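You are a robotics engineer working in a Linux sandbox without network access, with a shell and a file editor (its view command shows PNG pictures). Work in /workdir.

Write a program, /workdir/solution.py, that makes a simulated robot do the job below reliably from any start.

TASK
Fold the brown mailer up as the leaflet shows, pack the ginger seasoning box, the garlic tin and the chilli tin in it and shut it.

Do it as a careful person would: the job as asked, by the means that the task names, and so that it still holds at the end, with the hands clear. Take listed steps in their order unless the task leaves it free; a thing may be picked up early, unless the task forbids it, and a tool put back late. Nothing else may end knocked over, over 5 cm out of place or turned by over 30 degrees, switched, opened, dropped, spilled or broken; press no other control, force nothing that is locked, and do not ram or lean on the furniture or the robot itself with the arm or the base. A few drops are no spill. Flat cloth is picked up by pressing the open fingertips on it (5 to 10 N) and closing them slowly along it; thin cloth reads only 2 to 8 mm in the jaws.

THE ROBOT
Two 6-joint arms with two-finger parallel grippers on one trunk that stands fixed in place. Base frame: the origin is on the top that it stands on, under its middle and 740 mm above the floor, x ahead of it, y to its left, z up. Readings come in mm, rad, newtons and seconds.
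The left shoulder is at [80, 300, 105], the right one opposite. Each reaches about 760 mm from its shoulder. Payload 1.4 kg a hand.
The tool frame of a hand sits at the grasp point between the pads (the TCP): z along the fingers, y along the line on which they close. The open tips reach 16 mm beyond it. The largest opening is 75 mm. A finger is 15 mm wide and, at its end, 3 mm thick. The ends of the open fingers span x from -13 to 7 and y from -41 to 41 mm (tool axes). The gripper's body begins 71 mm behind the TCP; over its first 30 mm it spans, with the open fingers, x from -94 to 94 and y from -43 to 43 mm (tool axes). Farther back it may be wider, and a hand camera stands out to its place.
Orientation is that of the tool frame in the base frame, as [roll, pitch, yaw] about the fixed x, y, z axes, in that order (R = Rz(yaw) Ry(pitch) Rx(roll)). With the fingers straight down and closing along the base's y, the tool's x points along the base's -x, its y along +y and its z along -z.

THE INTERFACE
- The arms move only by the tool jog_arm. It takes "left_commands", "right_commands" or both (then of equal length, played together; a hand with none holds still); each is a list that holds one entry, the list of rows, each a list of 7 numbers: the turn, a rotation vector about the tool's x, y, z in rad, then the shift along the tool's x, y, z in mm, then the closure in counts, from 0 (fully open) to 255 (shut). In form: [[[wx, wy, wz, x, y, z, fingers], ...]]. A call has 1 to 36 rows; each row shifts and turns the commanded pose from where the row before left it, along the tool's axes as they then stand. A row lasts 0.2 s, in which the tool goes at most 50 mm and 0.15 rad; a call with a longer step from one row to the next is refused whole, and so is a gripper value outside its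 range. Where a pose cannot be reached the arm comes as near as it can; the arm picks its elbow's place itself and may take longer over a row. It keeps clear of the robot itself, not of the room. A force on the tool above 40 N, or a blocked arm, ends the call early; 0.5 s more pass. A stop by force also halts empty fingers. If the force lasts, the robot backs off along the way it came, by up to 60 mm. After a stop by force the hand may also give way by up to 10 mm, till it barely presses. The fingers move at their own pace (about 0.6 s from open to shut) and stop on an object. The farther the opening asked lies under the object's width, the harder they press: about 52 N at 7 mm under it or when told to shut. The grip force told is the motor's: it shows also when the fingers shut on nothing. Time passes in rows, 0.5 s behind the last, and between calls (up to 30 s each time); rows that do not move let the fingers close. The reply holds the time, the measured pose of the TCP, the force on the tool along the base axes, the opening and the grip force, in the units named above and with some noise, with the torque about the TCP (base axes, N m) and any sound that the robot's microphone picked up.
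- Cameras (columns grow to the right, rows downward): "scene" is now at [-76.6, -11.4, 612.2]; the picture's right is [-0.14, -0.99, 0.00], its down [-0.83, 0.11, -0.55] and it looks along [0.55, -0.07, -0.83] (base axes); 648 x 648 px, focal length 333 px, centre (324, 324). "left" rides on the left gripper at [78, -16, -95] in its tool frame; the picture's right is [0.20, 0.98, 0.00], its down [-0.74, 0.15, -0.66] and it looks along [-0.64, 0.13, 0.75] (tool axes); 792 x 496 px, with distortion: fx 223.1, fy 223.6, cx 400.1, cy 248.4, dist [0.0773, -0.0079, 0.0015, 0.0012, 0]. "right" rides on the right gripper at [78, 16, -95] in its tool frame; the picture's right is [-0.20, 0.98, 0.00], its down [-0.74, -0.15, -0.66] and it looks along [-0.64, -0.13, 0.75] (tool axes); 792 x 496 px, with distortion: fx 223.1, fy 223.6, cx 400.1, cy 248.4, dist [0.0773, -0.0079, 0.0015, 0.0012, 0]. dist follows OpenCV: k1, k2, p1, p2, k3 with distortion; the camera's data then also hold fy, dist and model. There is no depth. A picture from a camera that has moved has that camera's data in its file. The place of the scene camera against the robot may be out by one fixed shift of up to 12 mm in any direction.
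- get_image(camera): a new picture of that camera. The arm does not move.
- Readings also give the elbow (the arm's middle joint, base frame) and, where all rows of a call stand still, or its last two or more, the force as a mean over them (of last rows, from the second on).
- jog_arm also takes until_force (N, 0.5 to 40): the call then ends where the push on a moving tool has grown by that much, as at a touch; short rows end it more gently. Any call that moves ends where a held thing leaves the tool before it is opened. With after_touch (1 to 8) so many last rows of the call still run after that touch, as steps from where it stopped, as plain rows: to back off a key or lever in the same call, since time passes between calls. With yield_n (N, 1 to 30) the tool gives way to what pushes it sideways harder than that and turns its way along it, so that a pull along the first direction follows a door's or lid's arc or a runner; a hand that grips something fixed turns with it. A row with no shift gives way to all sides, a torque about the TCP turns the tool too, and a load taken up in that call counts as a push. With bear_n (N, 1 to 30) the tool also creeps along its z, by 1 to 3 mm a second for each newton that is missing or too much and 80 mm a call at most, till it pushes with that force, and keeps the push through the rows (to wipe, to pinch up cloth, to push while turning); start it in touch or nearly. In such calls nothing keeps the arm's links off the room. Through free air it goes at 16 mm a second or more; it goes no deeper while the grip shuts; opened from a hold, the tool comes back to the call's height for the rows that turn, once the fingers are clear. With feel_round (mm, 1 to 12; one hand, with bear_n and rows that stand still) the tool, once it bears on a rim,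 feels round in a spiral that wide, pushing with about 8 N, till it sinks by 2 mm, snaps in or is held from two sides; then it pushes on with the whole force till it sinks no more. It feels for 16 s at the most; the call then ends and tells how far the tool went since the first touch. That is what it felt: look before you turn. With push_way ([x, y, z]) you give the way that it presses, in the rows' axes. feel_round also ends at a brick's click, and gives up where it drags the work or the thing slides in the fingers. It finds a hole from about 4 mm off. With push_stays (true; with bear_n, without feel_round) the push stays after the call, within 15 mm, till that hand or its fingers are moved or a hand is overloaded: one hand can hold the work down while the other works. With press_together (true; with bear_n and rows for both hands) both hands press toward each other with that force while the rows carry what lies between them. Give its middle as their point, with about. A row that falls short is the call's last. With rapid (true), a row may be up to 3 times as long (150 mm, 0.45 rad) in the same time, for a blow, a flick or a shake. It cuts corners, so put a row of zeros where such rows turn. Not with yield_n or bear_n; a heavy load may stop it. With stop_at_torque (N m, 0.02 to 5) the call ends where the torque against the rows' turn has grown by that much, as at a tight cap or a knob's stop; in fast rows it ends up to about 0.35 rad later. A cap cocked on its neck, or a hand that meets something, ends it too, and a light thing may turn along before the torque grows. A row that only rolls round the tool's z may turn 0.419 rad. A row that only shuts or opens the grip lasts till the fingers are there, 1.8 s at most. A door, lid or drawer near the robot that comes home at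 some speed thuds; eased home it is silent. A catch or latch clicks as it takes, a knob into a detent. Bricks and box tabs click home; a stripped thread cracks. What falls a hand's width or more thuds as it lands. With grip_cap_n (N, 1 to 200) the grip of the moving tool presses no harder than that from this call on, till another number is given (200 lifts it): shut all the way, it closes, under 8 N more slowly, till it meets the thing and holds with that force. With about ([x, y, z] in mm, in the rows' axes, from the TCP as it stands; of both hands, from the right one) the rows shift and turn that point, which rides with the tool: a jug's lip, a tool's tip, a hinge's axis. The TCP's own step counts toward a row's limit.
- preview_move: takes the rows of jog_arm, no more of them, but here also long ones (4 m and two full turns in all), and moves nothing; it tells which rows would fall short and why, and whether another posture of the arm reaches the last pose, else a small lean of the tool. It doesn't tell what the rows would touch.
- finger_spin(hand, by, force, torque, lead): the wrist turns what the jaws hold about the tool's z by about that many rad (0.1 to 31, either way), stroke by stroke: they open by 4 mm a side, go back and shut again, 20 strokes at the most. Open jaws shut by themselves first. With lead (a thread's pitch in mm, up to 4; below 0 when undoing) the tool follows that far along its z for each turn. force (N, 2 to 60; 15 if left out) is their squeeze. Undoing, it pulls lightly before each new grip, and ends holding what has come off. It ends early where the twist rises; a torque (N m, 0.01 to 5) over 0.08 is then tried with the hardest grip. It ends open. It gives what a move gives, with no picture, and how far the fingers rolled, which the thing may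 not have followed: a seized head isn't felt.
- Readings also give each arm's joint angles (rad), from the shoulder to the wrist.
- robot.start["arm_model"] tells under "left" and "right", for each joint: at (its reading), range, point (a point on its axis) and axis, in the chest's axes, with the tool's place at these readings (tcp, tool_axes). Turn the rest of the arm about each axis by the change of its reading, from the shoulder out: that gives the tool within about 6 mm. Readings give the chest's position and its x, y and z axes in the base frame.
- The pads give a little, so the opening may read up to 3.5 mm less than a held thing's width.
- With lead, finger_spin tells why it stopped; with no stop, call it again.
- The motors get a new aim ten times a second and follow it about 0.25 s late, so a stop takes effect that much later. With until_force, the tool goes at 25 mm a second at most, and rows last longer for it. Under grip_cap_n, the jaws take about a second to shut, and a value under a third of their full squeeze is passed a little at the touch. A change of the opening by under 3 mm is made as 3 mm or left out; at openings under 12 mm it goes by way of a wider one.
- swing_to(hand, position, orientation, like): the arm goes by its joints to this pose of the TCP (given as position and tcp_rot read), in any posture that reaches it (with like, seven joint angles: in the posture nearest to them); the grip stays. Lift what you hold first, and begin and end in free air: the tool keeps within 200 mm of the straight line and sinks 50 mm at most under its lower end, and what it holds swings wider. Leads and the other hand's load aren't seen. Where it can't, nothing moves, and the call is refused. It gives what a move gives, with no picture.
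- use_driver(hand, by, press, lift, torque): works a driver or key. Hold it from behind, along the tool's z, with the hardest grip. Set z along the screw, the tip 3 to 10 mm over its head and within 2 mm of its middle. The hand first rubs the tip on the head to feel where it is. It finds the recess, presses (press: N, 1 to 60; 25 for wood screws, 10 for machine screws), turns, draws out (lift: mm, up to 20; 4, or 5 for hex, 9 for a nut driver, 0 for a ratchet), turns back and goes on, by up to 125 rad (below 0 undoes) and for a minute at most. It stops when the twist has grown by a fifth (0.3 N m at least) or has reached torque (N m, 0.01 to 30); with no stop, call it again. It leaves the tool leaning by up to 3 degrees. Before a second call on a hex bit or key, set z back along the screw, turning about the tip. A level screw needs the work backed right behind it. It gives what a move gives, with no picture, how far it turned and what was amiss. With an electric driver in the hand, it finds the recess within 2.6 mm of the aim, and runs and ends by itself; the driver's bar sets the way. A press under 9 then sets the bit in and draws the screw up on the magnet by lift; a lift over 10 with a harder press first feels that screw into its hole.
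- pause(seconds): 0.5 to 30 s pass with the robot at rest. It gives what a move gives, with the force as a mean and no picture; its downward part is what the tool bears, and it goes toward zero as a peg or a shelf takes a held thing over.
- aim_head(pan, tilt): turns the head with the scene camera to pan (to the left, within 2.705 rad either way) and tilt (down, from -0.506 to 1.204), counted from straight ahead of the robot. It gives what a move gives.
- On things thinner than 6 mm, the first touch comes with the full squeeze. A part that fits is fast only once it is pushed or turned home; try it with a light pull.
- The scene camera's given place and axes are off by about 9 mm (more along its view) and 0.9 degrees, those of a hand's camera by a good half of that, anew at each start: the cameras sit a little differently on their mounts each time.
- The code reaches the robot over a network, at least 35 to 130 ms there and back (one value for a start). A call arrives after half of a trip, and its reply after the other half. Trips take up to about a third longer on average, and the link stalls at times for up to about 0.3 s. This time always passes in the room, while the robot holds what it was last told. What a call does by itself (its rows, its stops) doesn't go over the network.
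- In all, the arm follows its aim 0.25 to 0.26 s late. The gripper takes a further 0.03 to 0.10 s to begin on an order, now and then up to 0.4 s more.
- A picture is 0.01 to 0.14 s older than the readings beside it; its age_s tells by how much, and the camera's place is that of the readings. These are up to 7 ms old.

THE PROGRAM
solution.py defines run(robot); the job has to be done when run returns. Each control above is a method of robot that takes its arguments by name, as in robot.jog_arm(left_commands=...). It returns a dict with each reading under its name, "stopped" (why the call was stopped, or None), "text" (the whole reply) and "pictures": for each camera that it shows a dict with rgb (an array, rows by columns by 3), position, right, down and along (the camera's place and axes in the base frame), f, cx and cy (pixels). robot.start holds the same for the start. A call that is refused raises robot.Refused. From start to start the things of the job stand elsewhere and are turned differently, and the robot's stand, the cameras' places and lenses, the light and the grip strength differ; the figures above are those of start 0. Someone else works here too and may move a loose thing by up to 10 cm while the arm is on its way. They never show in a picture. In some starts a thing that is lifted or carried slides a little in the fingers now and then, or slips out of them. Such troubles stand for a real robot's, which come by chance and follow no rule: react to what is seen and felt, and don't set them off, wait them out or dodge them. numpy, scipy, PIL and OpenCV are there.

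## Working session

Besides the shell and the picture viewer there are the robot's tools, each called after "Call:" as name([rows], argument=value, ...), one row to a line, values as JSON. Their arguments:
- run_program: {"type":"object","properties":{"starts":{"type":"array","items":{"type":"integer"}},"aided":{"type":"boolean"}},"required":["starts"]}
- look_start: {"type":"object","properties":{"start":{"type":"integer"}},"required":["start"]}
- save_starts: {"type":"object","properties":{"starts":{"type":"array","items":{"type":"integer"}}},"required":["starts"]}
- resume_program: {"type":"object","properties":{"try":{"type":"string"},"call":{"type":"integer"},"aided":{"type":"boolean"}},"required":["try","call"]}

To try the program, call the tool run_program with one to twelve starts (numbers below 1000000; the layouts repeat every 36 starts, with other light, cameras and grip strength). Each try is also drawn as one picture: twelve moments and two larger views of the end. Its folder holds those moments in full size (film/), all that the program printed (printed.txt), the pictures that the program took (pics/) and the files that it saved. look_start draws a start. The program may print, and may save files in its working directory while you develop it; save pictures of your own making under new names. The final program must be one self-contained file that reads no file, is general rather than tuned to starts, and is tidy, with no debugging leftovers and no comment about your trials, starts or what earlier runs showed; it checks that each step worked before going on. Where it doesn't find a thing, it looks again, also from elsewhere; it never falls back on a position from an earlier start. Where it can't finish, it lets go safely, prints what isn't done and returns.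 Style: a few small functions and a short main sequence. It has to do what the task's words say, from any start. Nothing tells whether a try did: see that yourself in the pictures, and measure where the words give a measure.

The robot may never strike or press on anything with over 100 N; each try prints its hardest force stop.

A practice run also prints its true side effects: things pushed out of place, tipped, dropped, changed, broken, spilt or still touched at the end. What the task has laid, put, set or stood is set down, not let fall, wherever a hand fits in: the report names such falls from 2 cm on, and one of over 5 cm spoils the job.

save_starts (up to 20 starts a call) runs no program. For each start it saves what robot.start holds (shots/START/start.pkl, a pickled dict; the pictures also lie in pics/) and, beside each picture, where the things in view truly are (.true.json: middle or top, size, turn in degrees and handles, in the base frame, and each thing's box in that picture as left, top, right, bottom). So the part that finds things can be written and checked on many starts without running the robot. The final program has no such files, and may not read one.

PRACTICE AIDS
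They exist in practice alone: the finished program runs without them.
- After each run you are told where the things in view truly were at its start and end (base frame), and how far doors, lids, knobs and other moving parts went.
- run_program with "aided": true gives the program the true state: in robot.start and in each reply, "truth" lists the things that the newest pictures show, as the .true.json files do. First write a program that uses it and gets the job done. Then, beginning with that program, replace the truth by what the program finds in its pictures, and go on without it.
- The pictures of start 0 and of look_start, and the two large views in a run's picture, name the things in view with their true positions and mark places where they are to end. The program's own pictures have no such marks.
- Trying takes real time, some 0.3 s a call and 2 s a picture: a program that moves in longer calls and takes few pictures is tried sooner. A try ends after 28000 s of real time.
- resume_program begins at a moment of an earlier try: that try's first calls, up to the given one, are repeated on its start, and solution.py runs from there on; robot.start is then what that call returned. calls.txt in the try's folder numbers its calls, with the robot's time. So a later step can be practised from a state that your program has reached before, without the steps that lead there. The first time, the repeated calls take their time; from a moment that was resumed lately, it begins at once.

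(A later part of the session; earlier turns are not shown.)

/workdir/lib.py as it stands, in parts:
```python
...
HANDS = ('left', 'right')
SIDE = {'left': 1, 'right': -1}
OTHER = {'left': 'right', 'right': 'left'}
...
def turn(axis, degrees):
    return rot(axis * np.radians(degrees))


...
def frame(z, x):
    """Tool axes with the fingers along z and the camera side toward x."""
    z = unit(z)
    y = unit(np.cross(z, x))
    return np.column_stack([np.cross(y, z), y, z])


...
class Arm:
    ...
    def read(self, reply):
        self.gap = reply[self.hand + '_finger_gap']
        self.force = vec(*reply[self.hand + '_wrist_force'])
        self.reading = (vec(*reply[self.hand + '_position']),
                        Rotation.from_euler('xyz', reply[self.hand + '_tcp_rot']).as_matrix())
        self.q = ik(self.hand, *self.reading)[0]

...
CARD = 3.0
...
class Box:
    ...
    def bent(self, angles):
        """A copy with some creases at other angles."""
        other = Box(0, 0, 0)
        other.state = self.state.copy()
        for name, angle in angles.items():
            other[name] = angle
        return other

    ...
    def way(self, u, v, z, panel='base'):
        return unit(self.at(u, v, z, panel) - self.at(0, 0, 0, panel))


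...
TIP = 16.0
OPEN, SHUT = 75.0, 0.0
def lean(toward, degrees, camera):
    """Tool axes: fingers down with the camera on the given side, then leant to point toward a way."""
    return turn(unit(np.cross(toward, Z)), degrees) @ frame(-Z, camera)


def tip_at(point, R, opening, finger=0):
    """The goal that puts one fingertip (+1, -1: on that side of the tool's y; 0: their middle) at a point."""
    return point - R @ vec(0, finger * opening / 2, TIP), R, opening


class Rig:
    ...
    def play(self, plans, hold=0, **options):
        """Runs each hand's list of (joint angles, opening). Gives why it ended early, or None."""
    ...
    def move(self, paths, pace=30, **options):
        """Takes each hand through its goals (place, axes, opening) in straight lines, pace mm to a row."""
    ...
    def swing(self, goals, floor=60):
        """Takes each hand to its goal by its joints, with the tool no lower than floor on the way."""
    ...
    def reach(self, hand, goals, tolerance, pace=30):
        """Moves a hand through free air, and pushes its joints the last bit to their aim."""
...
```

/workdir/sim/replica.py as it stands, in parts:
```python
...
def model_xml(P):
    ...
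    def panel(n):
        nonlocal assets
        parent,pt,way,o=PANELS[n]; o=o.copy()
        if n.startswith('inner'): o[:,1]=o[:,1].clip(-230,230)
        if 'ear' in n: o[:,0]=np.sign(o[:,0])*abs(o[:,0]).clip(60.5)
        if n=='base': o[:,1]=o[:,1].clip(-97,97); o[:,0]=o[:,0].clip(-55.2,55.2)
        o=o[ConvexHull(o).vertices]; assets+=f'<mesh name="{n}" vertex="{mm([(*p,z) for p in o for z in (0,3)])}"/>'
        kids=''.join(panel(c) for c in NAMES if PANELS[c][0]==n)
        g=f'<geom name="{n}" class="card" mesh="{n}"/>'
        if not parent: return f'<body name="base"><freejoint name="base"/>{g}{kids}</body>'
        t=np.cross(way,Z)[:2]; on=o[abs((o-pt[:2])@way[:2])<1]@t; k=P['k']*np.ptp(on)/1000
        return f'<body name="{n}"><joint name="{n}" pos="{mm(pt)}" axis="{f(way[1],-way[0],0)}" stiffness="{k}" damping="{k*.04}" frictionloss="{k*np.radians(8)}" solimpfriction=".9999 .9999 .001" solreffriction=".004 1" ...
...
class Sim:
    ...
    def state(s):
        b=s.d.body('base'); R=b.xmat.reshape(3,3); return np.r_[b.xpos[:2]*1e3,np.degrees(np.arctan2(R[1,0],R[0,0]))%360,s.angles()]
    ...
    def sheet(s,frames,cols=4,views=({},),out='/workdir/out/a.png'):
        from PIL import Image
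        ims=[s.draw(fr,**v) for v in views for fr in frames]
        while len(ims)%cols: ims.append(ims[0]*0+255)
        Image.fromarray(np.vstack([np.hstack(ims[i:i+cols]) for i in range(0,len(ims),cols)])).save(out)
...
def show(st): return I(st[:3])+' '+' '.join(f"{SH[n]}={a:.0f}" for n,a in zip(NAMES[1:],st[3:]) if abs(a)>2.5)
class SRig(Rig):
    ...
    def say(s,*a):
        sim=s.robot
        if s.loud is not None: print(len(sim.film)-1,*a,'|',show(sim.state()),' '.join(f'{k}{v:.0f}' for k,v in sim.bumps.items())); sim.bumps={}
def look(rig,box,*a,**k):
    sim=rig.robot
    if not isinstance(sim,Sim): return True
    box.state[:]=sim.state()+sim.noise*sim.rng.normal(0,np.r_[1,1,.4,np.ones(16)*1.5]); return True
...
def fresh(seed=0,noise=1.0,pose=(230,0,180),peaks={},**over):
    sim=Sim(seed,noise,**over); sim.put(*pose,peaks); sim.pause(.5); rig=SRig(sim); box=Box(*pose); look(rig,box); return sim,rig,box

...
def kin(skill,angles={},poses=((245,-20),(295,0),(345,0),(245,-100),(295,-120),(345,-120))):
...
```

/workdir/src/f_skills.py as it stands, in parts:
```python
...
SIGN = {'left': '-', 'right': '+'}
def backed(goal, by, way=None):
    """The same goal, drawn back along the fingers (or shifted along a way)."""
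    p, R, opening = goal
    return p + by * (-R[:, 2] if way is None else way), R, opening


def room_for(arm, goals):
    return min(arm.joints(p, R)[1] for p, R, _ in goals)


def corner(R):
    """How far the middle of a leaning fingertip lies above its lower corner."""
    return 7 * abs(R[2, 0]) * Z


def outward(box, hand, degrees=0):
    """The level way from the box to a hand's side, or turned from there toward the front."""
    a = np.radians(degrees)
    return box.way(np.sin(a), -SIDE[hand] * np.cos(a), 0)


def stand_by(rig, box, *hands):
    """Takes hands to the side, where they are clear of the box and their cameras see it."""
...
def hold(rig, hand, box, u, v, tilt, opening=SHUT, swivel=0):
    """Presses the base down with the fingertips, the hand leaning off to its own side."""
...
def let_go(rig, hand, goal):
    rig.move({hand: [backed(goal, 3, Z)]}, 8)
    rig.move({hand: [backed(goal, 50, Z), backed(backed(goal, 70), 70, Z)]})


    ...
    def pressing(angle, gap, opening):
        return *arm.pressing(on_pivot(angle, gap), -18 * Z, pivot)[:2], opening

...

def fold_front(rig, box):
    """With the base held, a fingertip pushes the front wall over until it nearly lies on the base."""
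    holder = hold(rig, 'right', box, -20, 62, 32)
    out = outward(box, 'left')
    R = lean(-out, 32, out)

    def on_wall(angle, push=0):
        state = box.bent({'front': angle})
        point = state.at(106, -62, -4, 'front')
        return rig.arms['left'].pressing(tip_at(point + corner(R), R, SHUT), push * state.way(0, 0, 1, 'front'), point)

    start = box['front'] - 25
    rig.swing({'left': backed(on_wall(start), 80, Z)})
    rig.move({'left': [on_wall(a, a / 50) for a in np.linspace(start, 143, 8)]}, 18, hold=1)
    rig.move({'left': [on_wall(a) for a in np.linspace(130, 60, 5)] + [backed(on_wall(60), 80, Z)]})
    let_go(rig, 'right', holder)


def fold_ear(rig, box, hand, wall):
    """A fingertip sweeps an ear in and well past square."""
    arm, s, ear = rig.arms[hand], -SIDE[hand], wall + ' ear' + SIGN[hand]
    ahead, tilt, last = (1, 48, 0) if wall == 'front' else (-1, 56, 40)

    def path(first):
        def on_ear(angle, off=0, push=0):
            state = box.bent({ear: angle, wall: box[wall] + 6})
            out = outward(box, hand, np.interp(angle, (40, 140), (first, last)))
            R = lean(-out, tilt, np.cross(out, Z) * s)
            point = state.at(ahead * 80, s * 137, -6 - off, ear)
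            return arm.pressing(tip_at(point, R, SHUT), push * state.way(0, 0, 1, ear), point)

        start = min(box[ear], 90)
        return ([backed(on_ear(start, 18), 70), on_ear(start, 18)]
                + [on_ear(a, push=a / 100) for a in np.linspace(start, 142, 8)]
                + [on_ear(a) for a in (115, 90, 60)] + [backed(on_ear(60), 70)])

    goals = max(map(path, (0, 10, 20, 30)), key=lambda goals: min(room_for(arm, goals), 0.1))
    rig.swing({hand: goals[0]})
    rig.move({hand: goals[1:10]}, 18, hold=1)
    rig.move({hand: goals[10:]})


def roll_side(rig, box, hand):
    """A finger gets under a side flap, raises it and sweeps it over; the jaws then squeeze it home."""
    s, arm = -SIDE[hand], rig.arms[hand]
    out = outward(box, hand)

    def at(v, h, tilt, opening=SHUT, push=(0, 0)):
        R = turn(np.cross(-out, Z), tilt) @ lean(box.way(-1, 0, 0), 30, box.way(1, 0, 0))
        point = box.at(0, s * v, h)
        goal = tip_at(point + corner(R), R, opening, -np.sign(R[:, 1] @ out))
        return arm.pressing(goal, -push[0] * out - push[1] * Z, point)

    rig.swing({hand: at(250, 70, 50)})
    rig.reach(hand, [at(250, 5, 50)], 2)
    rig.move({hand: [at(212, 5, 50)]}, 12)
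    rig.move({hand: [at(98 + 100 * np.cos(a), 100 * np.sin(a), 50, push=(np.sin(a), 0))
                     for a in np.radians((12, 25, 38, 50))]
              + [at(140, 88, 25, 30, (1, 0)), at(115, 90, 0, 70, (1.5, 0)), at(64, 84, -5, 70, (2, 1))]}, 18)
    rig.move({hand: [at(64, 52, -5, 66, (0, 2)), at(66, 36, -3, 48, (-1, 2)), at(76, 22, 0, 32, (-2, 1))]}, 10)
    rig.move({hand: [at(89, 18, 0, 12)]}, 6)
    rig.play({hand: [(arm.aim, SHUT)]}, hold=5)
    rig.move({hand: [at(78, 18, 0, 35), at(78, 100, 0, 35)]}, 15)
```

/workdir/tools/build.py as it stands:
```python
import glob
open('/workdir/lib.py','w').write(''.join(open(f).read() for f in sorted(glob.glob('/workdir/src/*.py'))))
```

View /workdir/out/a.png

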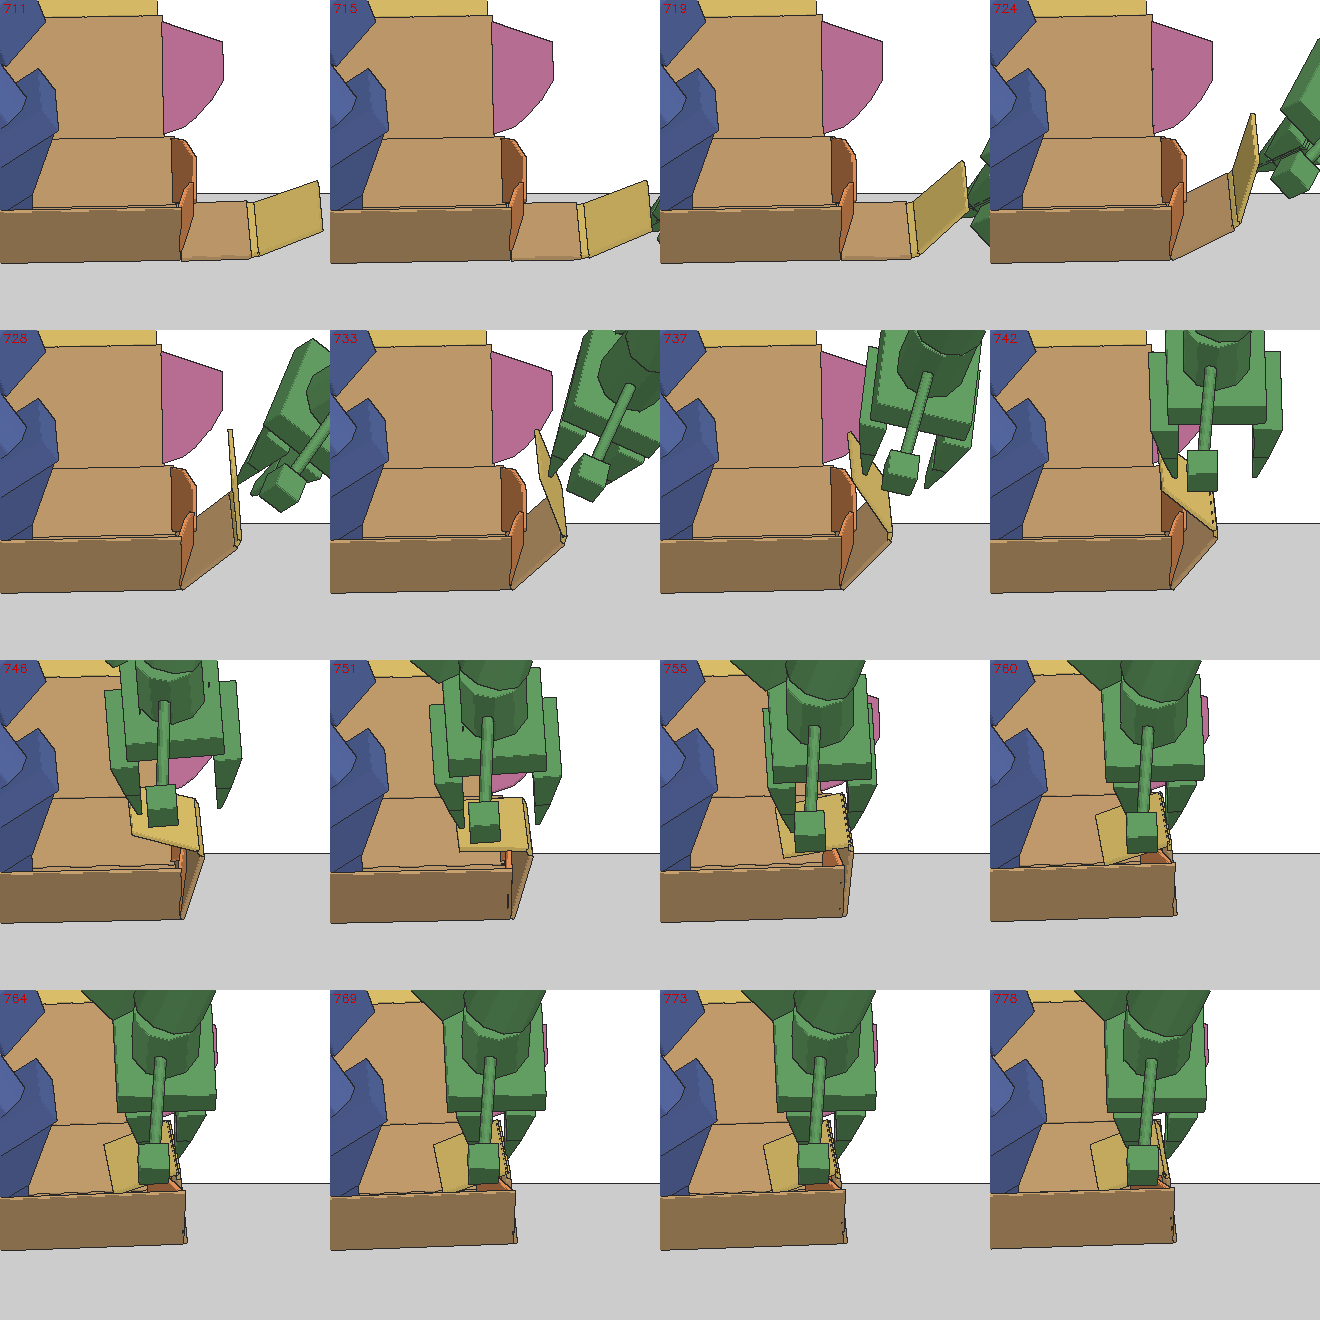

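```bash
cd /workdir
nproc; python3 - <<'E'
s=open('src/f_skills.py').read()
s=s.replace("lean(box.way(-1, 0, 0), 30, box.way(1, 0, 0))","lean(box.way(-1, 0, 0), np.interp(v, (120, 200), (30, 0)), box.way(1, 0, 0))")
open('src/f_skills.py','w').write(s)
s=open('sim/replica.py').read()
s=s.replace("abs(o[:,0]).clip(60.5)","abs(o[:,0]).clip(60.1)")
open('sim/replica.py','w').write(s)
E
python3 tools/build.py; cat > /tmp/t3.py <<'E'
import sys,time; sys.path.insert(0,'/workdir/sim')
from replica import *
from multiprocessing import Pool
def one(a):
    W,E,mu,seed=a
    P={'front':W,'back':W,'inner+':50,'inner-':50}; P.update({w+' ear'+s:E for w in('front','back') for s in '+-'})
    sim,rig,box=fresh(seed,0,(295,0,180),P,edge=385,card=mu); rig.loud=None
    stand_by(rig,box,*HANDS); look(rig,box); g=hold(rig,'left',box,0,40,35); s0=show(sim.state()); n0=len(sim.film); roll_side(rig,box,'right')
    if len(sys.argv)>1: sim.sheet(np.linspace(n0+10,len(sim.film)-1,16).astype(int),views=[dict(az=180,el=25,span=300,centre=(295,-90,70))])
    st=sim.state(); return f"{a} {'LATCH' if sim.latched else 'no   '} F{sim.fmax:.0f} {s0[12:24]} -> {show(st)[:75]}"
if len(sys.argv)>1: print(one((*map(float,sys.argv[1:4]),0)))
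else:
    for r in Pool().map(one,[(W,E,mu,0) for W in(165,155,145,135) for E in(160,140) for mu in(.4,.8)]): print(r)
E
time python3 /tmp/t3.py
```

```text
2
(165, 160, 0.4, 0) no    F38  fr=87 ba=59 -> (293,2,179) fr=85 ba=74 tu=36 fe+=86 be+=86 ou+=28 to+=45 in+=42 fe-=83 be-
(165, 160, 0.8, 0) no    F38  fr=87 ba=59 -> (294,3,179) fr=85 ba=75 tu=35 fe+=86 be+=86 ou+=28 to+=46 in+=40 fe-=83 be-
(165, 140, 0.4, 0) no    F89  fr=87 ba=58 -> (290,-3,177) fr=84 ba=74 tu=34 fe+=74 be+=74 to+=45 in+=38 fe-=70 be-=72 in
(165, 140, 0.8, 0) no    F89  fr=87 ba=58 -> (293,3,179) fr=82 ba=74 tu=34 fe+=74 be+=74 ou+=4 to+=48 in+=38 fe-=71 be-=
(155, 160, 0.4, 0) no    F47  fr=81 ba=79 -> (312,-1,183) fr=79 ba=80 li=4 fe+=102 be+=117 ou+=92 to+=7 in+=104 fe-=84 b
(155, 160, 0.8, 0) no    F48  fr=81 ba=79 -> (315,-1,182) fr=84 ba=81 li=4 fe+=105 be+=127 ou+=92 to+=13 in+=95 fe-=82 b
(155, 140, 0.4, 0) no    F31  fr=81 ba=79 -> (297,1,180) fr=76 ba=74 fe+=74 be+=74 ou+=28 to+=45 in+=42 fe-=72 be-=72 in
(155, 140, 0.8, 0) no    F33  fr=81 ba=79 -> (300,2,182) fr=75 ba=76 li=-5 fe+=74 be+=74 ou+=28 to+=41 in+=40 fe-=72 be-
(145, 160, 0.4, 0) no    F44 fr=75 ba=74  -> (310,0,183) fr=68 ba=74 fe+=105 be+=127 ou+=95 to+=24 in+=81 fe-=84 be-=84 
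(145, 160, 0.8, 0) no    F41 fr=75 ba=74  -> (309,0,183) fr=82 ba=75 fe+=102 be+=133 ou+=92 to+=41 in+=61 fe-=84 be-=84 
(145, 140, 0.4, 0) no    F51 fr=75 ba=74  -> (308,-1,184) fr=64 ba=71 fe+=103 be+=123 ou+=95 to+=23 in+=82 fe-=72 be-=72
(145, 140, 0.8, 0) no    F77 fr=75 ba=74  -> (315,-1,189) fr=72 ba=66 fe+=88 be+=87 ou+=84 to+=56 in+=40 fe-=72 be-=72 i
(135, 160, 0.4, 0) no    F43 fr=69 ba=66  -> (310,1,183) fr=76 ba=62 fe+=136 be+=102 ou+=95 to+=27 in+=77 fe-=84 be-=84 
(135, 160, 0.8, 0) no    F44 fr=69 ba=66  -> (309,0,182) fr=75 ba=63 li=3 fe+=127 be+=110 ou+=95 to+=31 in+=72 fe-=84 be
(135, 140, 0.4, 0) no    F44 fr=69 ba=66  -> (311,1,183) fr=69 ba=61 fe+=123 be+=105 ou+=97 to+=27 in+=77 fe-=72 be-=72 
(135, 140, 0.8, 0) no    F45 fr=69 ba=66  -> (305,-1,181) fr=73 ba=60 li=4 fe+=124 be+=105 ou+=96 in+=102 fe-=72 be-=72 
real	0m36.940s
user	1m9.165s
sys	0m0.119s
```

```bash
cd /workdir; sed -i 's/s0=show(sim.state()); n0/rig.loud=len(sys.argv)>1 or None; s0=show(sim.state()); n0/' /tmp/t3.py; python3 /tmp/t3.py 155 160 .4 | cut -c1-170
```

```text
64  R(295,-250,70) e(0,0,0) F(0,0,0) g0  | (295,-1,180) fr=81 ba=78 fe+=84 be+=84 in+=18 fe-=84 be-=84 in-=18 L_m5:tuck9
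72  R(295,-250,5) e(0,0,0) F(0,0,0) g0  | (295,-1,180) fr=81 ba=78 fe+=84 be+=84 in+=18 fe-=84 be-=84 in-=18 
79  R(296,-219,1) e(1,-7,-3) F(-1,-10,3) g0  | (295,-1,180) fr=81 ba=78 fe+=84 be+=84 in+=18 fe-=84 be-=84 in-=18 
112  R(295,-94,90) e(0,-2,0) F(0,-1,1) g69  | (297,0,181) fr=80 ba=76 fe+=85 be+=84 ou+=72 to+=48 in+=44 fe-=84 be-=84 in-=18 
123  R(312,-79,51) e(18,21,27) F(-13,-4,43) g38  | (306,-1,184) fr=79 ba=80 fe+=105 be+=119 ou+=93 to+=9 in+=103 fe-=84 be-=84 in-=17 
126  R(314,-78,57) e(0,0,0) F(0,-6,0) g39 force | (308,-1,183) fr=79 ba=80 fe+=103 be+=118 ou+=92 to+=9 in+=102 fe-=84 be-=84 in-=17 
135  R(316,-79,57) e(2,-1,1) F(-5,-5,14) g39  | (309,-1,183) fr=79 ba=80 li=3 fe+=102 be+=117 ou+=92 to+=8 in+=103 fe-=84 be-=84 in-=17 
141  R(319,-79,57) e(0,0,0) F(-5,-4,14) g39 force | (312,-1,183) fr=79 ba=80 li=4 fe+=102 be+=117 ou+=92 to+=7 in+=104 fe-=84 be-=84 in-=17 
(155.0, 160.0, 0.4, 0) no    F47  fr=81 ba=79 -> (312,-1,183) fr=79 ba=80 li=4 fe+=102 be+=117 ou+=92 to+=7 in+=104 fe-=84 b
```

View /workdir/out/a.png

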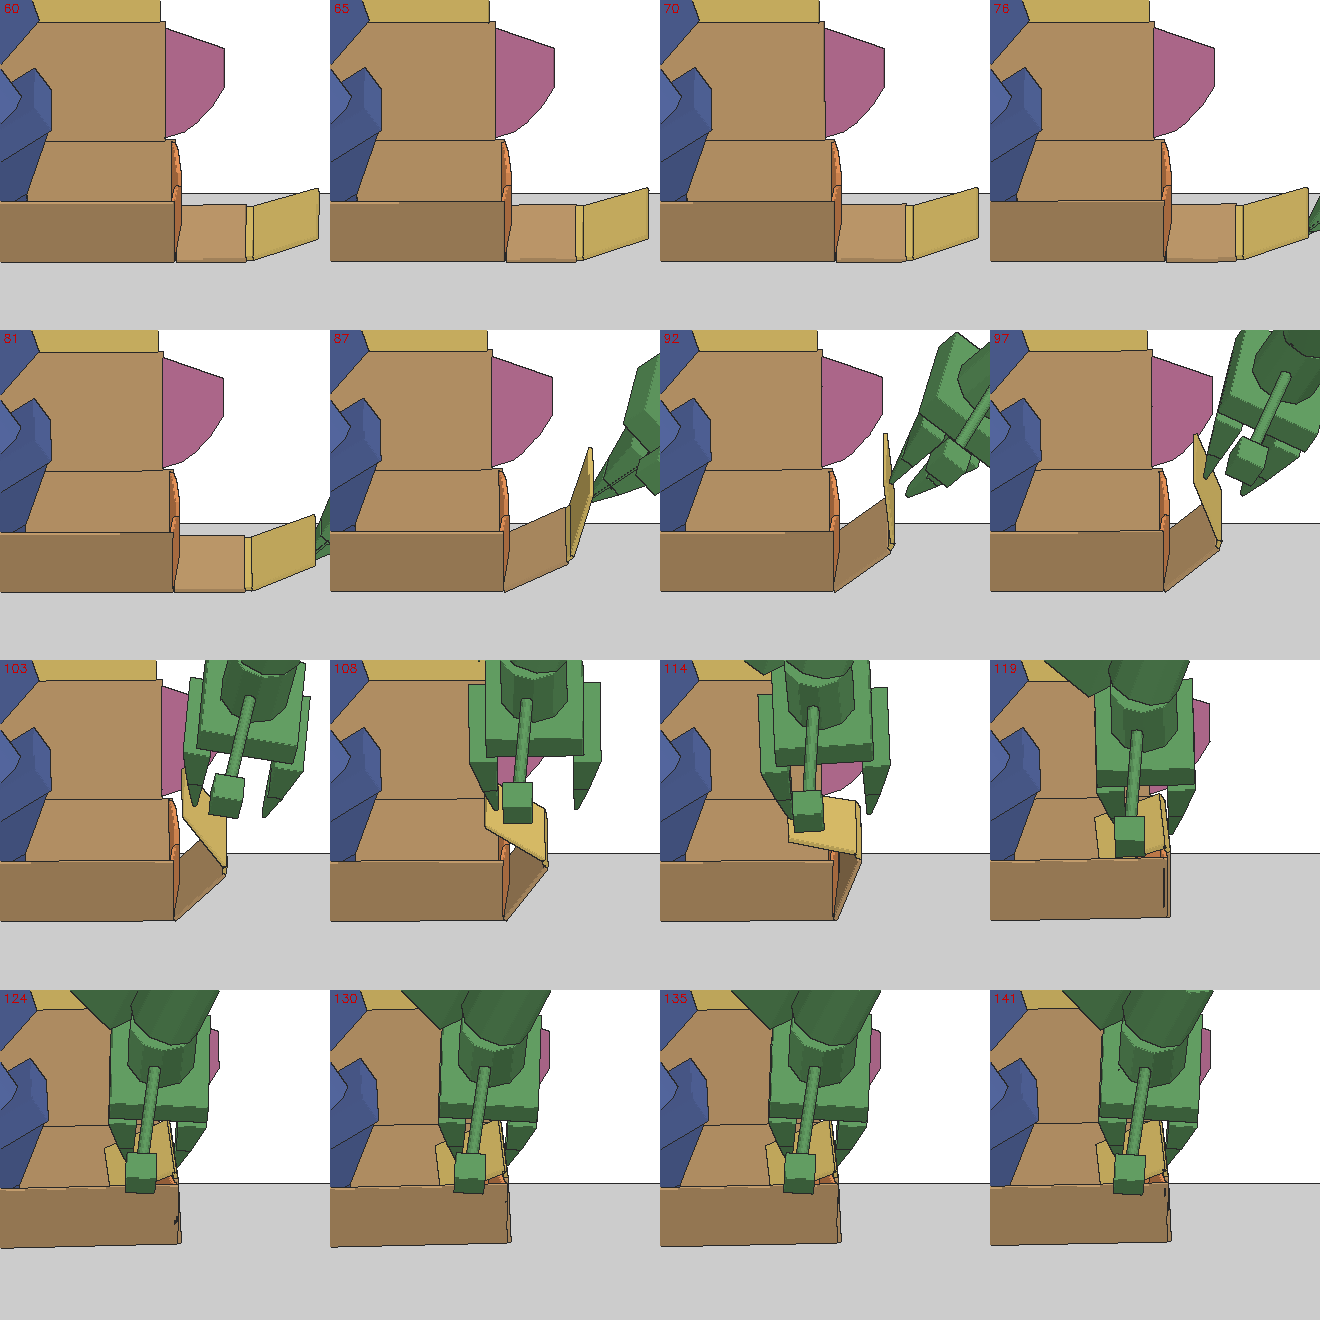

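```bash
cd /workdir; python3 - <<'E'
s=open('src/f_skills.py').read()
a=s.index("def roll_side")
s=s[:a]+'''def roll_side(rig, box, hand):
    """A finger gets under a side flap and raises it; the jaws straddle its top and squeeze it home."""
    s, arm = -SIDE[hand], rig.arms[hand]
    out = outward(box, hand)

    def at(v, h, tilt, opening=SHUT, push=(0, 0)):
        R = turn(np.cross(-out, Z), tilt) @ lean(box.way(-1, 0, 0), np.interp(tilt, (0, 45), (20, 0)), box.way(1, 0, 0))
        point = box.at(10, s * v, h)
        goal = tip_at(point + corner(R), R, opening, -np.sign(R[:, 1] @ out))
        return arm.pressing(goal, -push[0] * out - push[1] * Z, point)

    def tips(v, h, outer_v, outer_h, push=(0, 0)):
        return at(v, h, np.degrees(np.arctan2(h - outer_h, outer_v - v)), np.hypot(outer_v - v, h - outer_h), push)

    rig.swing({hand: at(250, 70, 50)})
    rig.reach(hand, [at(250, 7, 50)], 2)
    rig.move({hand: [at(212, 7, 50)]}, 12)
    rig.move({hand: [at(98 + 100 * np.cos(a), 100 * np.sin(a), 50, push=(np.sin(a), 0))
                     for a in np.radians((12, 25, 38, 50))]
              + [at(135, 90, 45, 60, (1, 0)), tips(74, 90, 122, 45, (2, 0)), tips(68, 86, 100, 50, (3, 0))]}, 15, hold=1)
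    rig.move({hand: [tips(56, 70, 100, 48, (2, 2)), tips(56, 50, 100, 44, (1, 2)), tips(72, 30, 100, 30, (0, 2)),
                     tips(89, 24, 100, 24)]}, 8)
    rig.play({hand: [(arm.aim, SHUT)]}, hold=5)
    rig.move({hand: [at(78, 24, 0, 35), at(78, 100, 0, 35)]}, 15)
'''
open('src/f_skills.py','w').write(s)
E
python3 tools/build.py; sed -i "s/hold(rig,'left',box,0,40,35)/hold(rig,'left',box,0,40,35,swivel=35)/; s/W in(165,155,145,135)/W in(160,152,143,135)/" /tmp/t3.py; python3 /tmp/t3.py; python3 /tmp/t3.py 155 160 .4 | cut -c1-170
```

```text
(160, 160, 0.4, 0) no    F103 fr=84 ba=84  -> (298,7,183) fr=84 ba=84 fe+=131 be+=131 ou+=49 to+=81 in+=38 fe-=84 be-=84 
(160, 160, 0.8, 0) no    F83 fr=84 ba=84  -> (294,8,181) fr=81 ba=82 li=3 fe+=105 be+=104 ou+=50 to+=105 in+=8 fe-=84 be
(160, 140, 0.4, 0) no    F38 fr=84 ba=84  -> (296,4,180) fr=77 ba=79 li=5 fe+=74 be+=74 ou+=41 to+=24 in+=66 fe-=72 be-=
(160, 140, 0.8, 0) no    F38 fr=84 ba=84  -> (296,2,180) fr=76 ba=75 li=3 fe+=74 be+=74 ou+=41 to+=21 in+=63 fe-=72 be-=
(152, 160, 0.4, 0) no    F55 fr=79 ba=78  -> (294,2,179) fr=79 ba=77 li=3 fe+=86 be+=86 ou+=42 to+=24 in+=64 fe-=84 be-=
(152, 160, 0.8, 0) no    F39 fr=79 ba=78  -> (295,3,180) fr=77 ba=75 li=3 fe+=86 be+=86 ou+=42 to+=23 in+=69 fe-=84 be-=
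(152, 140, 0.4, 0) no    F39 fr=79 ba=79  -> (297,3,180) fr=74 ba=73 li=3 fe+=74 be+=74 ou+=41 to+=21 in+=62 fe-=72 be-=
(152, 140, 0.8, 0) no    F107 fr=79 ba=79  -> (298,2,180) fr=72 ba=70 li=4 fe+=89 be+=89 ou+=89 to+=29 in+=108 fe-=72 be-
(143, 160, 0.4, 0) LATCH F85 fr=74 ba=72  -> (296,2,179) fr=59 ba=57 fe+=108 be+=108 ou+=87 to+=90 in+=93 fe-=84 be-=84 
(143, 160, 0.8, 0) LATCH F85 fr=74 ba=72  -> (297,1,179) fr=59 ba=55 fe+=123 be+=121 ou+=87 to+=89 in+=92 fe-=84 be-=84 
(143, 140, 0.4, 0) LATCH F52 fr=74 ba=72  -> (295,2,179) fr=59 ba=57 fe+=108 be+=108 ou+=88 to+=90 in+=94 fe-=72 be-=72 
(143, 140, 0.8, 0) no    F49 fr=74 ba=72  -> (295,2,179) fr=86 ba=83 li=3 fe+=170 be+=167 ou+=91 to+=39 in+=70 fe-=72 be
(135, 160, 0.4, 0) no    F55 fr=69 ba=66  -> (294,3,179) fr=67 ba=63 fe+=93 be+=93 ou+=91 to+=26 in+=108 fe-=84 be-=84 i
(135, 160, 0.8, 0) no    F49 fr=69 ba=66  -> (297,3,181) fr=67 ba=62 fe+=89 be+=89 ou+=90 to+=20 in+=114 fe-=84 be-=84 i
(135, 140, 0.4, 0) no    F56 fr=69 ba=66  -> (295,4,179) fr=65 ba=62 fe+=89 be+=89 ou+=89 to+=28 in+=107 fe-=72 be-=72 i
(135, 140, 0.8, 0) no    F46 fr=69 ba=66  -> (295,3,180) fr=64 ba=60 fe+=74 be+=74 ou+=46 to+=20 in+=58 fe-=72 be-=72 in
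64  R(285,-250,70) e(0,0,0) F(0,0,0) g0  | (295,0,180) fr=81 ba=80 fe+=84 be+=84 in+=18 fe-=84 be-=84 in-=18 
72  R(285,-250,7) e(0,0,0) F(0,0,0) g0  | (295,1,180) fr=81 ba=80 fe+=84 be+=84 in+=18 fe-=84 be-=84 in-=18 
79  R(286,-220,2) e(1,-8,-5) F(-1,-10,2) g0  | (295,1,180) fr=81 ba=79 fe+=84 be+=84 in+=15 fe-=84 be-=84 in-=18 
101  R(284,-81,72) e(-1,0,1) F(0,-3,4) g48  | (294,3,180) fr=79 ba=78 fe+=90 be+=91 ou+=90 to+=26 in+=29 fe-=84 be-=84 in-=18 
140  R(283,-80,45) e(0,0,0) F(-1,0,3) g37 force | (295,3,179) fr=79 ba=79 li=3 fe+=89 be+=89 ou+=88 to+=57 in+=74 fe-=84 be-=84 in-=18 
149  R(283,-91,43) e(0,-11,-1) F(0,-4,3) g12  | (293,3,179) fr=82 ba=80 li=6 fe+=89 be+=90 ou+=89 to+=66 in+=105 fe-=84 be-=84 in-=17 
154  R(284,-87,37) e(0,0,0) F(0,0,0) g34 force | (293,3,179) fr=82 ba=80 li=5 fe+=89 be+=89 ou+=88 to+=66 in+=84 fe-=84 be-=84 in-=17 
(155.0, 160.0, 0.4, 0) LATCH F43 fr=81 ba=80  -> (293,3,179) fr=82 ba=80 li=5 fe+=89 be+=89 ou+=88 to+=66 in+=84 fe-=84 be-=
```

View /workdir/out/a.png

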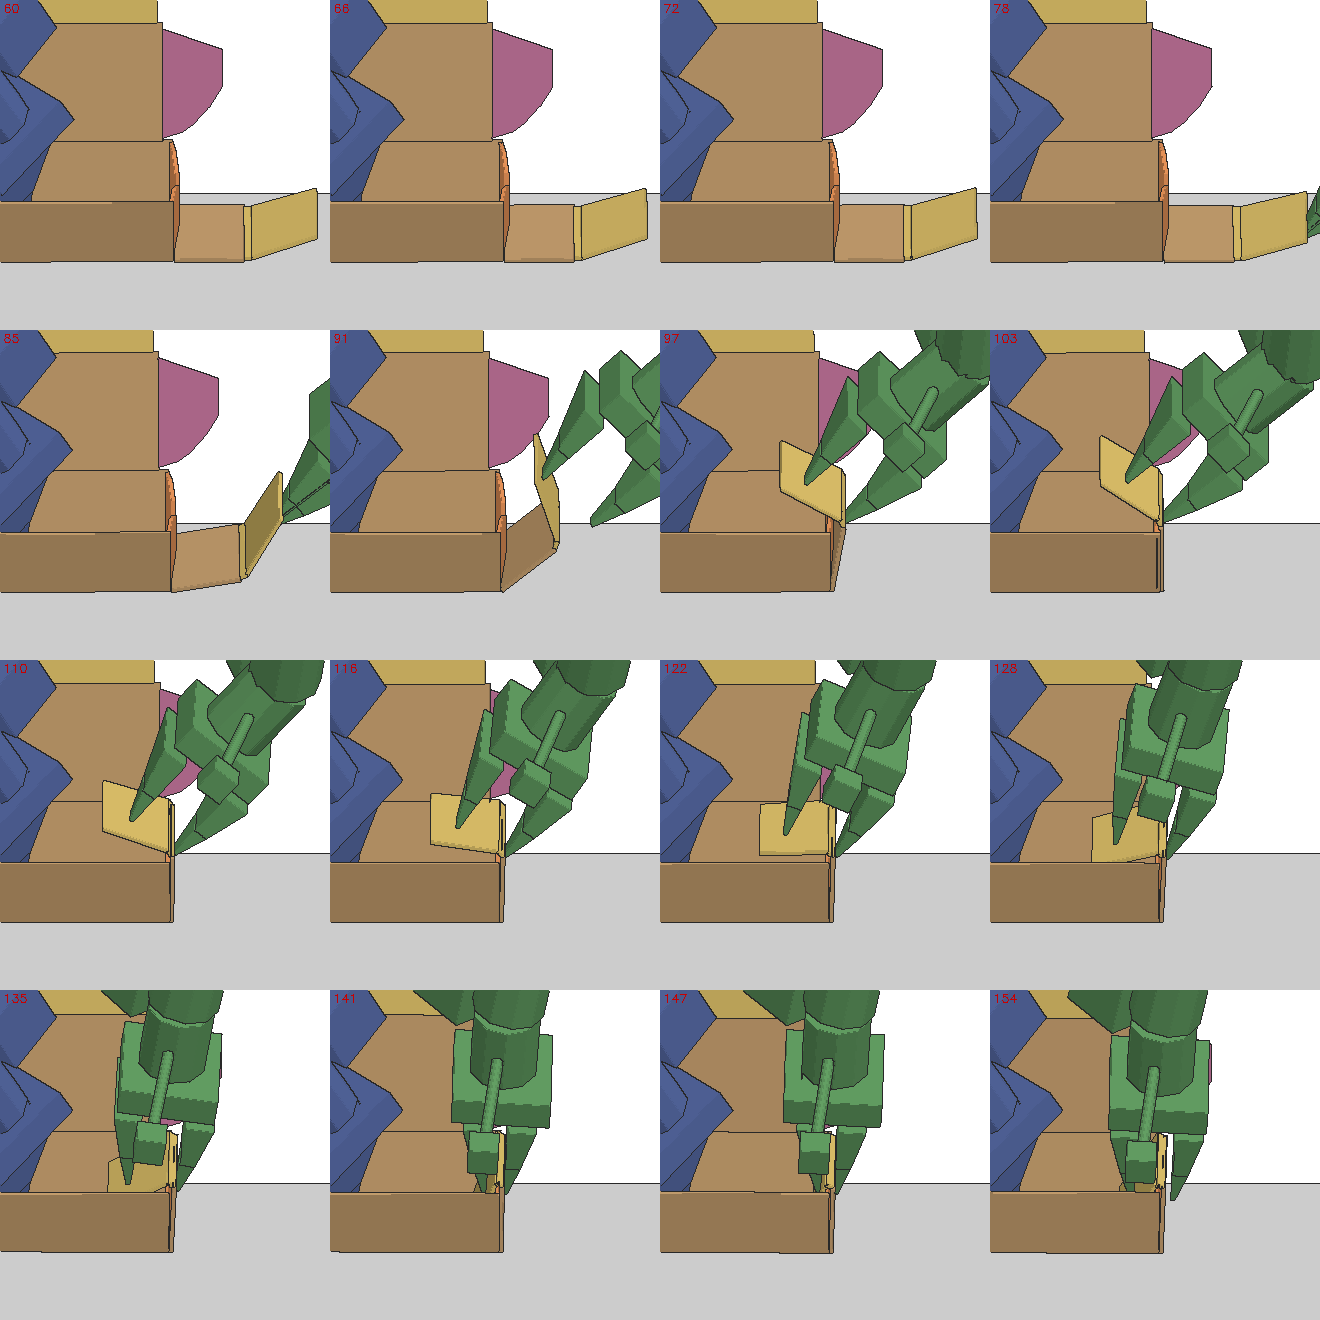

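```bash
cd /workdir; python3 - <<'E'
s=open('src/f_skills.py').read()
a=s.index("def fold_front"); b=s.index("def roll_side")
s=s[:a]+'''def fold_front(rig, box):
    """With the base held, a fingertip pushes the front wall over and bears it down."""
    holder = hold(rig, 'right', box, -25, 62, 32)
    out = outward(box, 'left')
    R = lean(-out, 32, out)

    def on_wall(angle, push=0, press=0):
        state = box.bent({'front': angle})
        point = state.at(108, -50, -3, 'front')
        force = push * state.way(0, 0, 1, 'front') - press * Z
        return rig.arms['left'].pressing(tip_at(point + corner(R), R, SHUT), force, point)

    start = box['front'] - 25
    rig.swing({'left': backed(on_wall(start), 80, Z)})
    rig.move({'left': [on_wall(a, a / 40) for a in np.linspace(start, 138, 8)]}, 18)
    rig.move({'left': [on_wall(156, 3, 18)]}, 6, hold=1)
    rig.move({'left': [on_wall(a) for a in np.linspace(145, 70, 6)] + [backed(on_wall(70), 80, Z)]})
    let_go(rig, 'right', holder)


def fold_front_ear(rig, box, hand):
    """One finger leads the ear round its crease; then the jaws press it flat on the wall."""
    arm, s, out = rig.arms[hand], -SIDE[hand], outward(box, hand)
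    inward, down = box.way(0, 0, 1, 'front'), box.way(-1, 0, 0, 'front')

    def at(n, e, opening, tilt=20):
        R = frame(down - out * np.tan(np.radians(tilt)), out)
        return tip_at(box.at(86, s * (95 + e), n, 'front'), R, opening, np.sign(R[:, 1] @ inward))

    rig.swing({hand: backed(at(-28, 36, SHUT), 60, Z)})
    rig.move({hand: [at(-28, 36, SHUT), at(0, 36, 14), at(24, 27, 38), at(34, 2, 48), at(30, -24, 42),
                     at(16, -32, 22), at(7, -32, 8)]}, 14)
    rig.play({hand: [(arm.aim, SHUT)]}, hold=3)
    rig.move({hand: [at(30, -28, 42), at(42, 0, 56), at(40, 32, 54), backed(at(40, 32, 54), 70, Z)]}, 22)


def fold_back_ear(rig, box, hand):
    """A fingertip sweeps a back ear in and well past square."""
    arm, s, ear = rig.arms[hand], -SIDE[hand], 'back ear' + SIGN[hand]

    def path(first):
        def on_ear(angle, off=0, push=0):
            state = box.bent({ear: angle, 'back': box['back'] + 6})
            out = outward(box, hand, np.interp(angle, (40, 140), (first, 40)))
            R = lean(-out, 56, np.cross(out, Z) * s)
            point = state.at(-80, s * 137, -6 - off, ear)
            return arm.pressing(tip_at(point, R, SHUT), push * state.way(0, 0, 1, ear), point)

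        start = min(box[ear], 90)
        return ([backed(on_ear(start, 18), 70), on_ear(start, 18)]
                + [on_ear(a, push=a / 100) for a in np.linspace(start, 155, 8)]
                + [on_ear(a) for a in (125, 95, 65)] + [backed(on_ear(65), 70)])

    goals = max(map(path, (0, 10, 20, 30)), key=lambda goals: min(room_for(arm, goals), 0.1))
    rig.swing({hand: goals[0]})
    rig.move({hand: goals[1:10]}, 18, hold=1)
    rig.move({hand: goals[10:]})


def hold_ears(rig, box, hand):
    """Takes a side's ears lightly between the jaws and strokes them down, which stands the walls upright."""
    arm, s = rig.arms[hand], -SIDE[hand]
    R = lean(box.way(-1, 0, 0), 45, box.way(1, 0, 0))

    def at(u, v, h, opening):
        return tip_at(box.at(u, s * v, h) + corner(R), R, opening)

    rig.swing({hand: at(-5, 102, 110, 50)})
    rig.reach(hand, [at(-30, 102, 28, 50)], 2)
    rig.move({hand: [at(-30, 95, 28, SHUT)]}, 10, hold=5, grip_cap_n=12)
    goal = at(-20, 95, CARD, SHUT)
    rig.move({hand: [goal, arm.pressing(goal, -16 * Z, goal[0] + TIP * R[:, 2])]}, 5)
    return at(-20, 95, CARD, 40)


'''+s[b:]
open('src/f_skills.py','w').write(s)
E
python3 tools/build.py; cat > /tmp/t2.py <<'E'
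import sys,time; sys.path.insert(0,'/workdir/sim')
from replica import *
A={'front':82,'back':68}
for h in HANDS:
    print(h,'fe',end=' '); kin(lambda r,b:fold_front_ear(r,b,h),A)
    print(h,'hold',end=' ');  kin(lambda r,b:hold_ears(r,b,h),A)
t=time.time(); sim,rig,box=fresh(0,0,(295,0,180),{'front':110,'back':134,'inner+':65,'inner-':65},edge=385); rig.loud=False
try:
    stand_by(rig,box,*HANDS); rig.loud=True
    fold_front(rig,box); rig.loud=False; rig.say('front',sim.hi[:3].round()); stand_by(rig,box,*HANDS); n0=len(sim.film)
    for h in HANDS:
        look(rig,box); g=hold(rig,OTHER[h],box,0,30,35,swivel=20)
        look(rig,box); fold_back_ear(rig,box,h); rig.say(h,'be'); n0=len(sim.film)
        look(rig,box); fold_front_ear(rig,box,h); rig.say(h,'fe'); n1=len(sim.film)
        let_go(rig,OTHER[h],g); stand_by(rig,box,*HANDS)
    look(rig,box); rig.loud=True; n2=len(sim.film); g=hold_ears(rig,box,'left'); n3=len(sim.film); look(rig,box); roll_side(rig,box,'right'); print(sim.latched)
except Failed as e: print(e)
print(time.time()-t)
n=len(sim.film); sim.sheet(list(np.linspace(n0+15,n1-15,8).astype(int))+list(np.linspace(n2+15,n3-1,4).astype(int))+list(np.linspace(n3+50,n-1,4).astype(int)),views=[dict(az=150,el=35,span=380,centre=(280,0,60))])
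E
python3 /tmp/t2.py | cut -c1-220
```

```text
left fe l0.20j4 m172 b181 | l0.20j4 m226 b190 | l0.23j4 m273 b225 | l0.21j4 m139 b210 | l0.23j4 m182 b227 | l0.25j4 m231 b272 | t10
left hold l0.20j4 m141 b207 | l0.22j4 m191 b216 | l0.27j4 m231 b262 | l0.19j4 m111 b215 | l0.22j4 m159 b233 | l0.25j4 m206 b278 | t11
right fe r0.16j4 m190 b145 | r0.20j4 m226 b190 | r0.23j4 m273 b225 | r0.09j4 m244 b84 | r0.11j4 m292 b122 | r0.15j4 m330 b171 | t10
right hold r0.18j4 m167 b193 | r0.22j4 m191 b216 | r0.27j4 m231 b262 | r0.15j4 m232 b134 | r0.18j4 m271 b162 | r0.22j4 m297 b207 | t11
26  R(320,-94,118) e(0,0,0) F(0,0,0) g0  | (295,0,180) fr=54 ba=66 in+=27 in-=27 
36  R(320,-62,12) e(0,0,0) F(0,0,0) g0  | (295,0,180) fr=54 ba=66 in+=27 in-=27 
48  R(319,-63,3) e(12,19,14) F(0,-1,24) g0  | (295,0,180) fr=52 ba=62 in+=27 in-=27 
60  L(191,50,106) e(0,0,0) F(0,0,0) g0  | (295,0,180) fr=49 ba=57 in+=27 in-=27 
75  L(277,47,45) e(-4,-4,3) F(-2,0,4) g0  | (297,0,179) fr=135 ba=54 in+=27 in-=27 
87  L(293,48,30) e(19,-26,20) F(-1,1,26) g0  | (302,1,177) fr=148 ba=56 fe+=-10 in+=26 fe-=-9 in-=26 
100  L(217,50,131) e(0,0,-1) F(0,0,0) g0  | (305,1,176) fr=77 ba=55 fe+=-7 in+=26 fe-=-7 in-=26 
108  R(319,-62,10) e(-1,0,0) F(0,0,0) g0  | (304,2,176) fr=77 ba=55 fe+=-7 in+=26 fe-=-7 in-=26 
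116  R(320,-99,135) e(0,0,-1) F(0,0,0) g0  | (304,2,176) fr=77 ba=55 fe+=-7 in+=26 fe-=-7 in-=26 
116 front [148. 134.   1.] | (304,2,176) fr=77 ba=55 fe+=-7 in+=26 fe-=-7 in-=26 
227 left be | (307,5,177) fr=64 ba=60 fe+=-7 in+=26 fe-=-7 be-=79 in-=26 R_cam:front ear+10
288 left fe | (308,5,177) fr=63 ba=59 fe+=-8 in+=26 fe-=98 be-=78 in-=26 R_cam:front ear+1
407 right be | (309,6,178) fr=64 ba=60 fe+=-7 be+=78 in+=26 fe-=98 be-=78 in-=26 
468 right fe | (309,9,177) fr=63 ba=61 fe+=98 be+=78 in+=26 fe-=98 be-=78 in-=26 
513  L(318,110,115) e(0,0,0) F(0,0,0) g49  | (309,8,177) fr=63 ba=61 fe+=98 be+=78 in+=26 fe-=98 be-=78 in-=26 
521  L(343,109,33) e(0,0,0) F(0,0,0) g49  | (309,8,177) fr=63 ba=61 fe+=98 be+=78 in+=26 fe-=98 be-=78 in-=26 
532  L(343,103,33) e(0,1,0) F(0,0,0) g2  | (310,9,178) fr=63 ba=60 fe+=98 be+=78 in+=26 fe-=98 be-=90 in-=26 
552  L(348,84,19) e(41,-33,36) F(10,-4,18) g8  | (309,-3,175) fr=72 ba=66 li=-6 fe+=98 be+=78 ou+=3 in+=26 fe-=106 be-=96 in-=25 
567  R(278,-251,70) e(0,0,0) F(0,0,0) g0  | (299,-4,172) fr=76 ba=64 li=-5 fe+=98 be+=78 in+=26 fe-=103 be-=91 in-=25 
575  R(278,-251,7) e(0,0,0) F(0,0,0) g0  | (293,-1,172) fr=80 ba=63 li=-3 fe+=98 be+=78 in+=26 fe-=104 be-=91 in-=25 
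582  R(281,-213,7) e(0,0,0) F(0,0,0) g0  | (286,2,172) fr=84 ba=62 li=-3 fe+=98 be+=78 in+=26 fe-=103 be-=91 in-=25 
604  R(294,-84,70) e(1,-1,-1) F(0,-2,1) g48  | (279,5,173) fr=89 ba=60 fe+=98 be+=88 ou+=87 to+=23 in+=43 fe-=100 be-=90 in-=25 
652  R(296,-89,34) e(4,6,7) F(-5,-3,23) g16  | (281,5,173) fr=91 ba=61 li=-5 fe+=90 be+=90 ou+=90 to+=36 in+=129 fe-=98 be-=90 in-=25 
661  R(297,-89,31) e(6,6,5) F(0,6,-2) g16  | (282,5,174) fr=91 ba=61 li=-6 fe+=90 be+=90 ou+=90 to+=36 in+=129 fe-=99 be-=90 ou-=3 in-=25 
672  R(290,-97,102) e(-1,0,0) F(0,0,0) g34  | (277,-1,173) fr=91 ba=61 li=-3 fe+=90 be+=78 ou+=59 to+=23 in+=74 fe-=99 be-=92 ou-=4 in-=25 
set()
16.541931629180908
```

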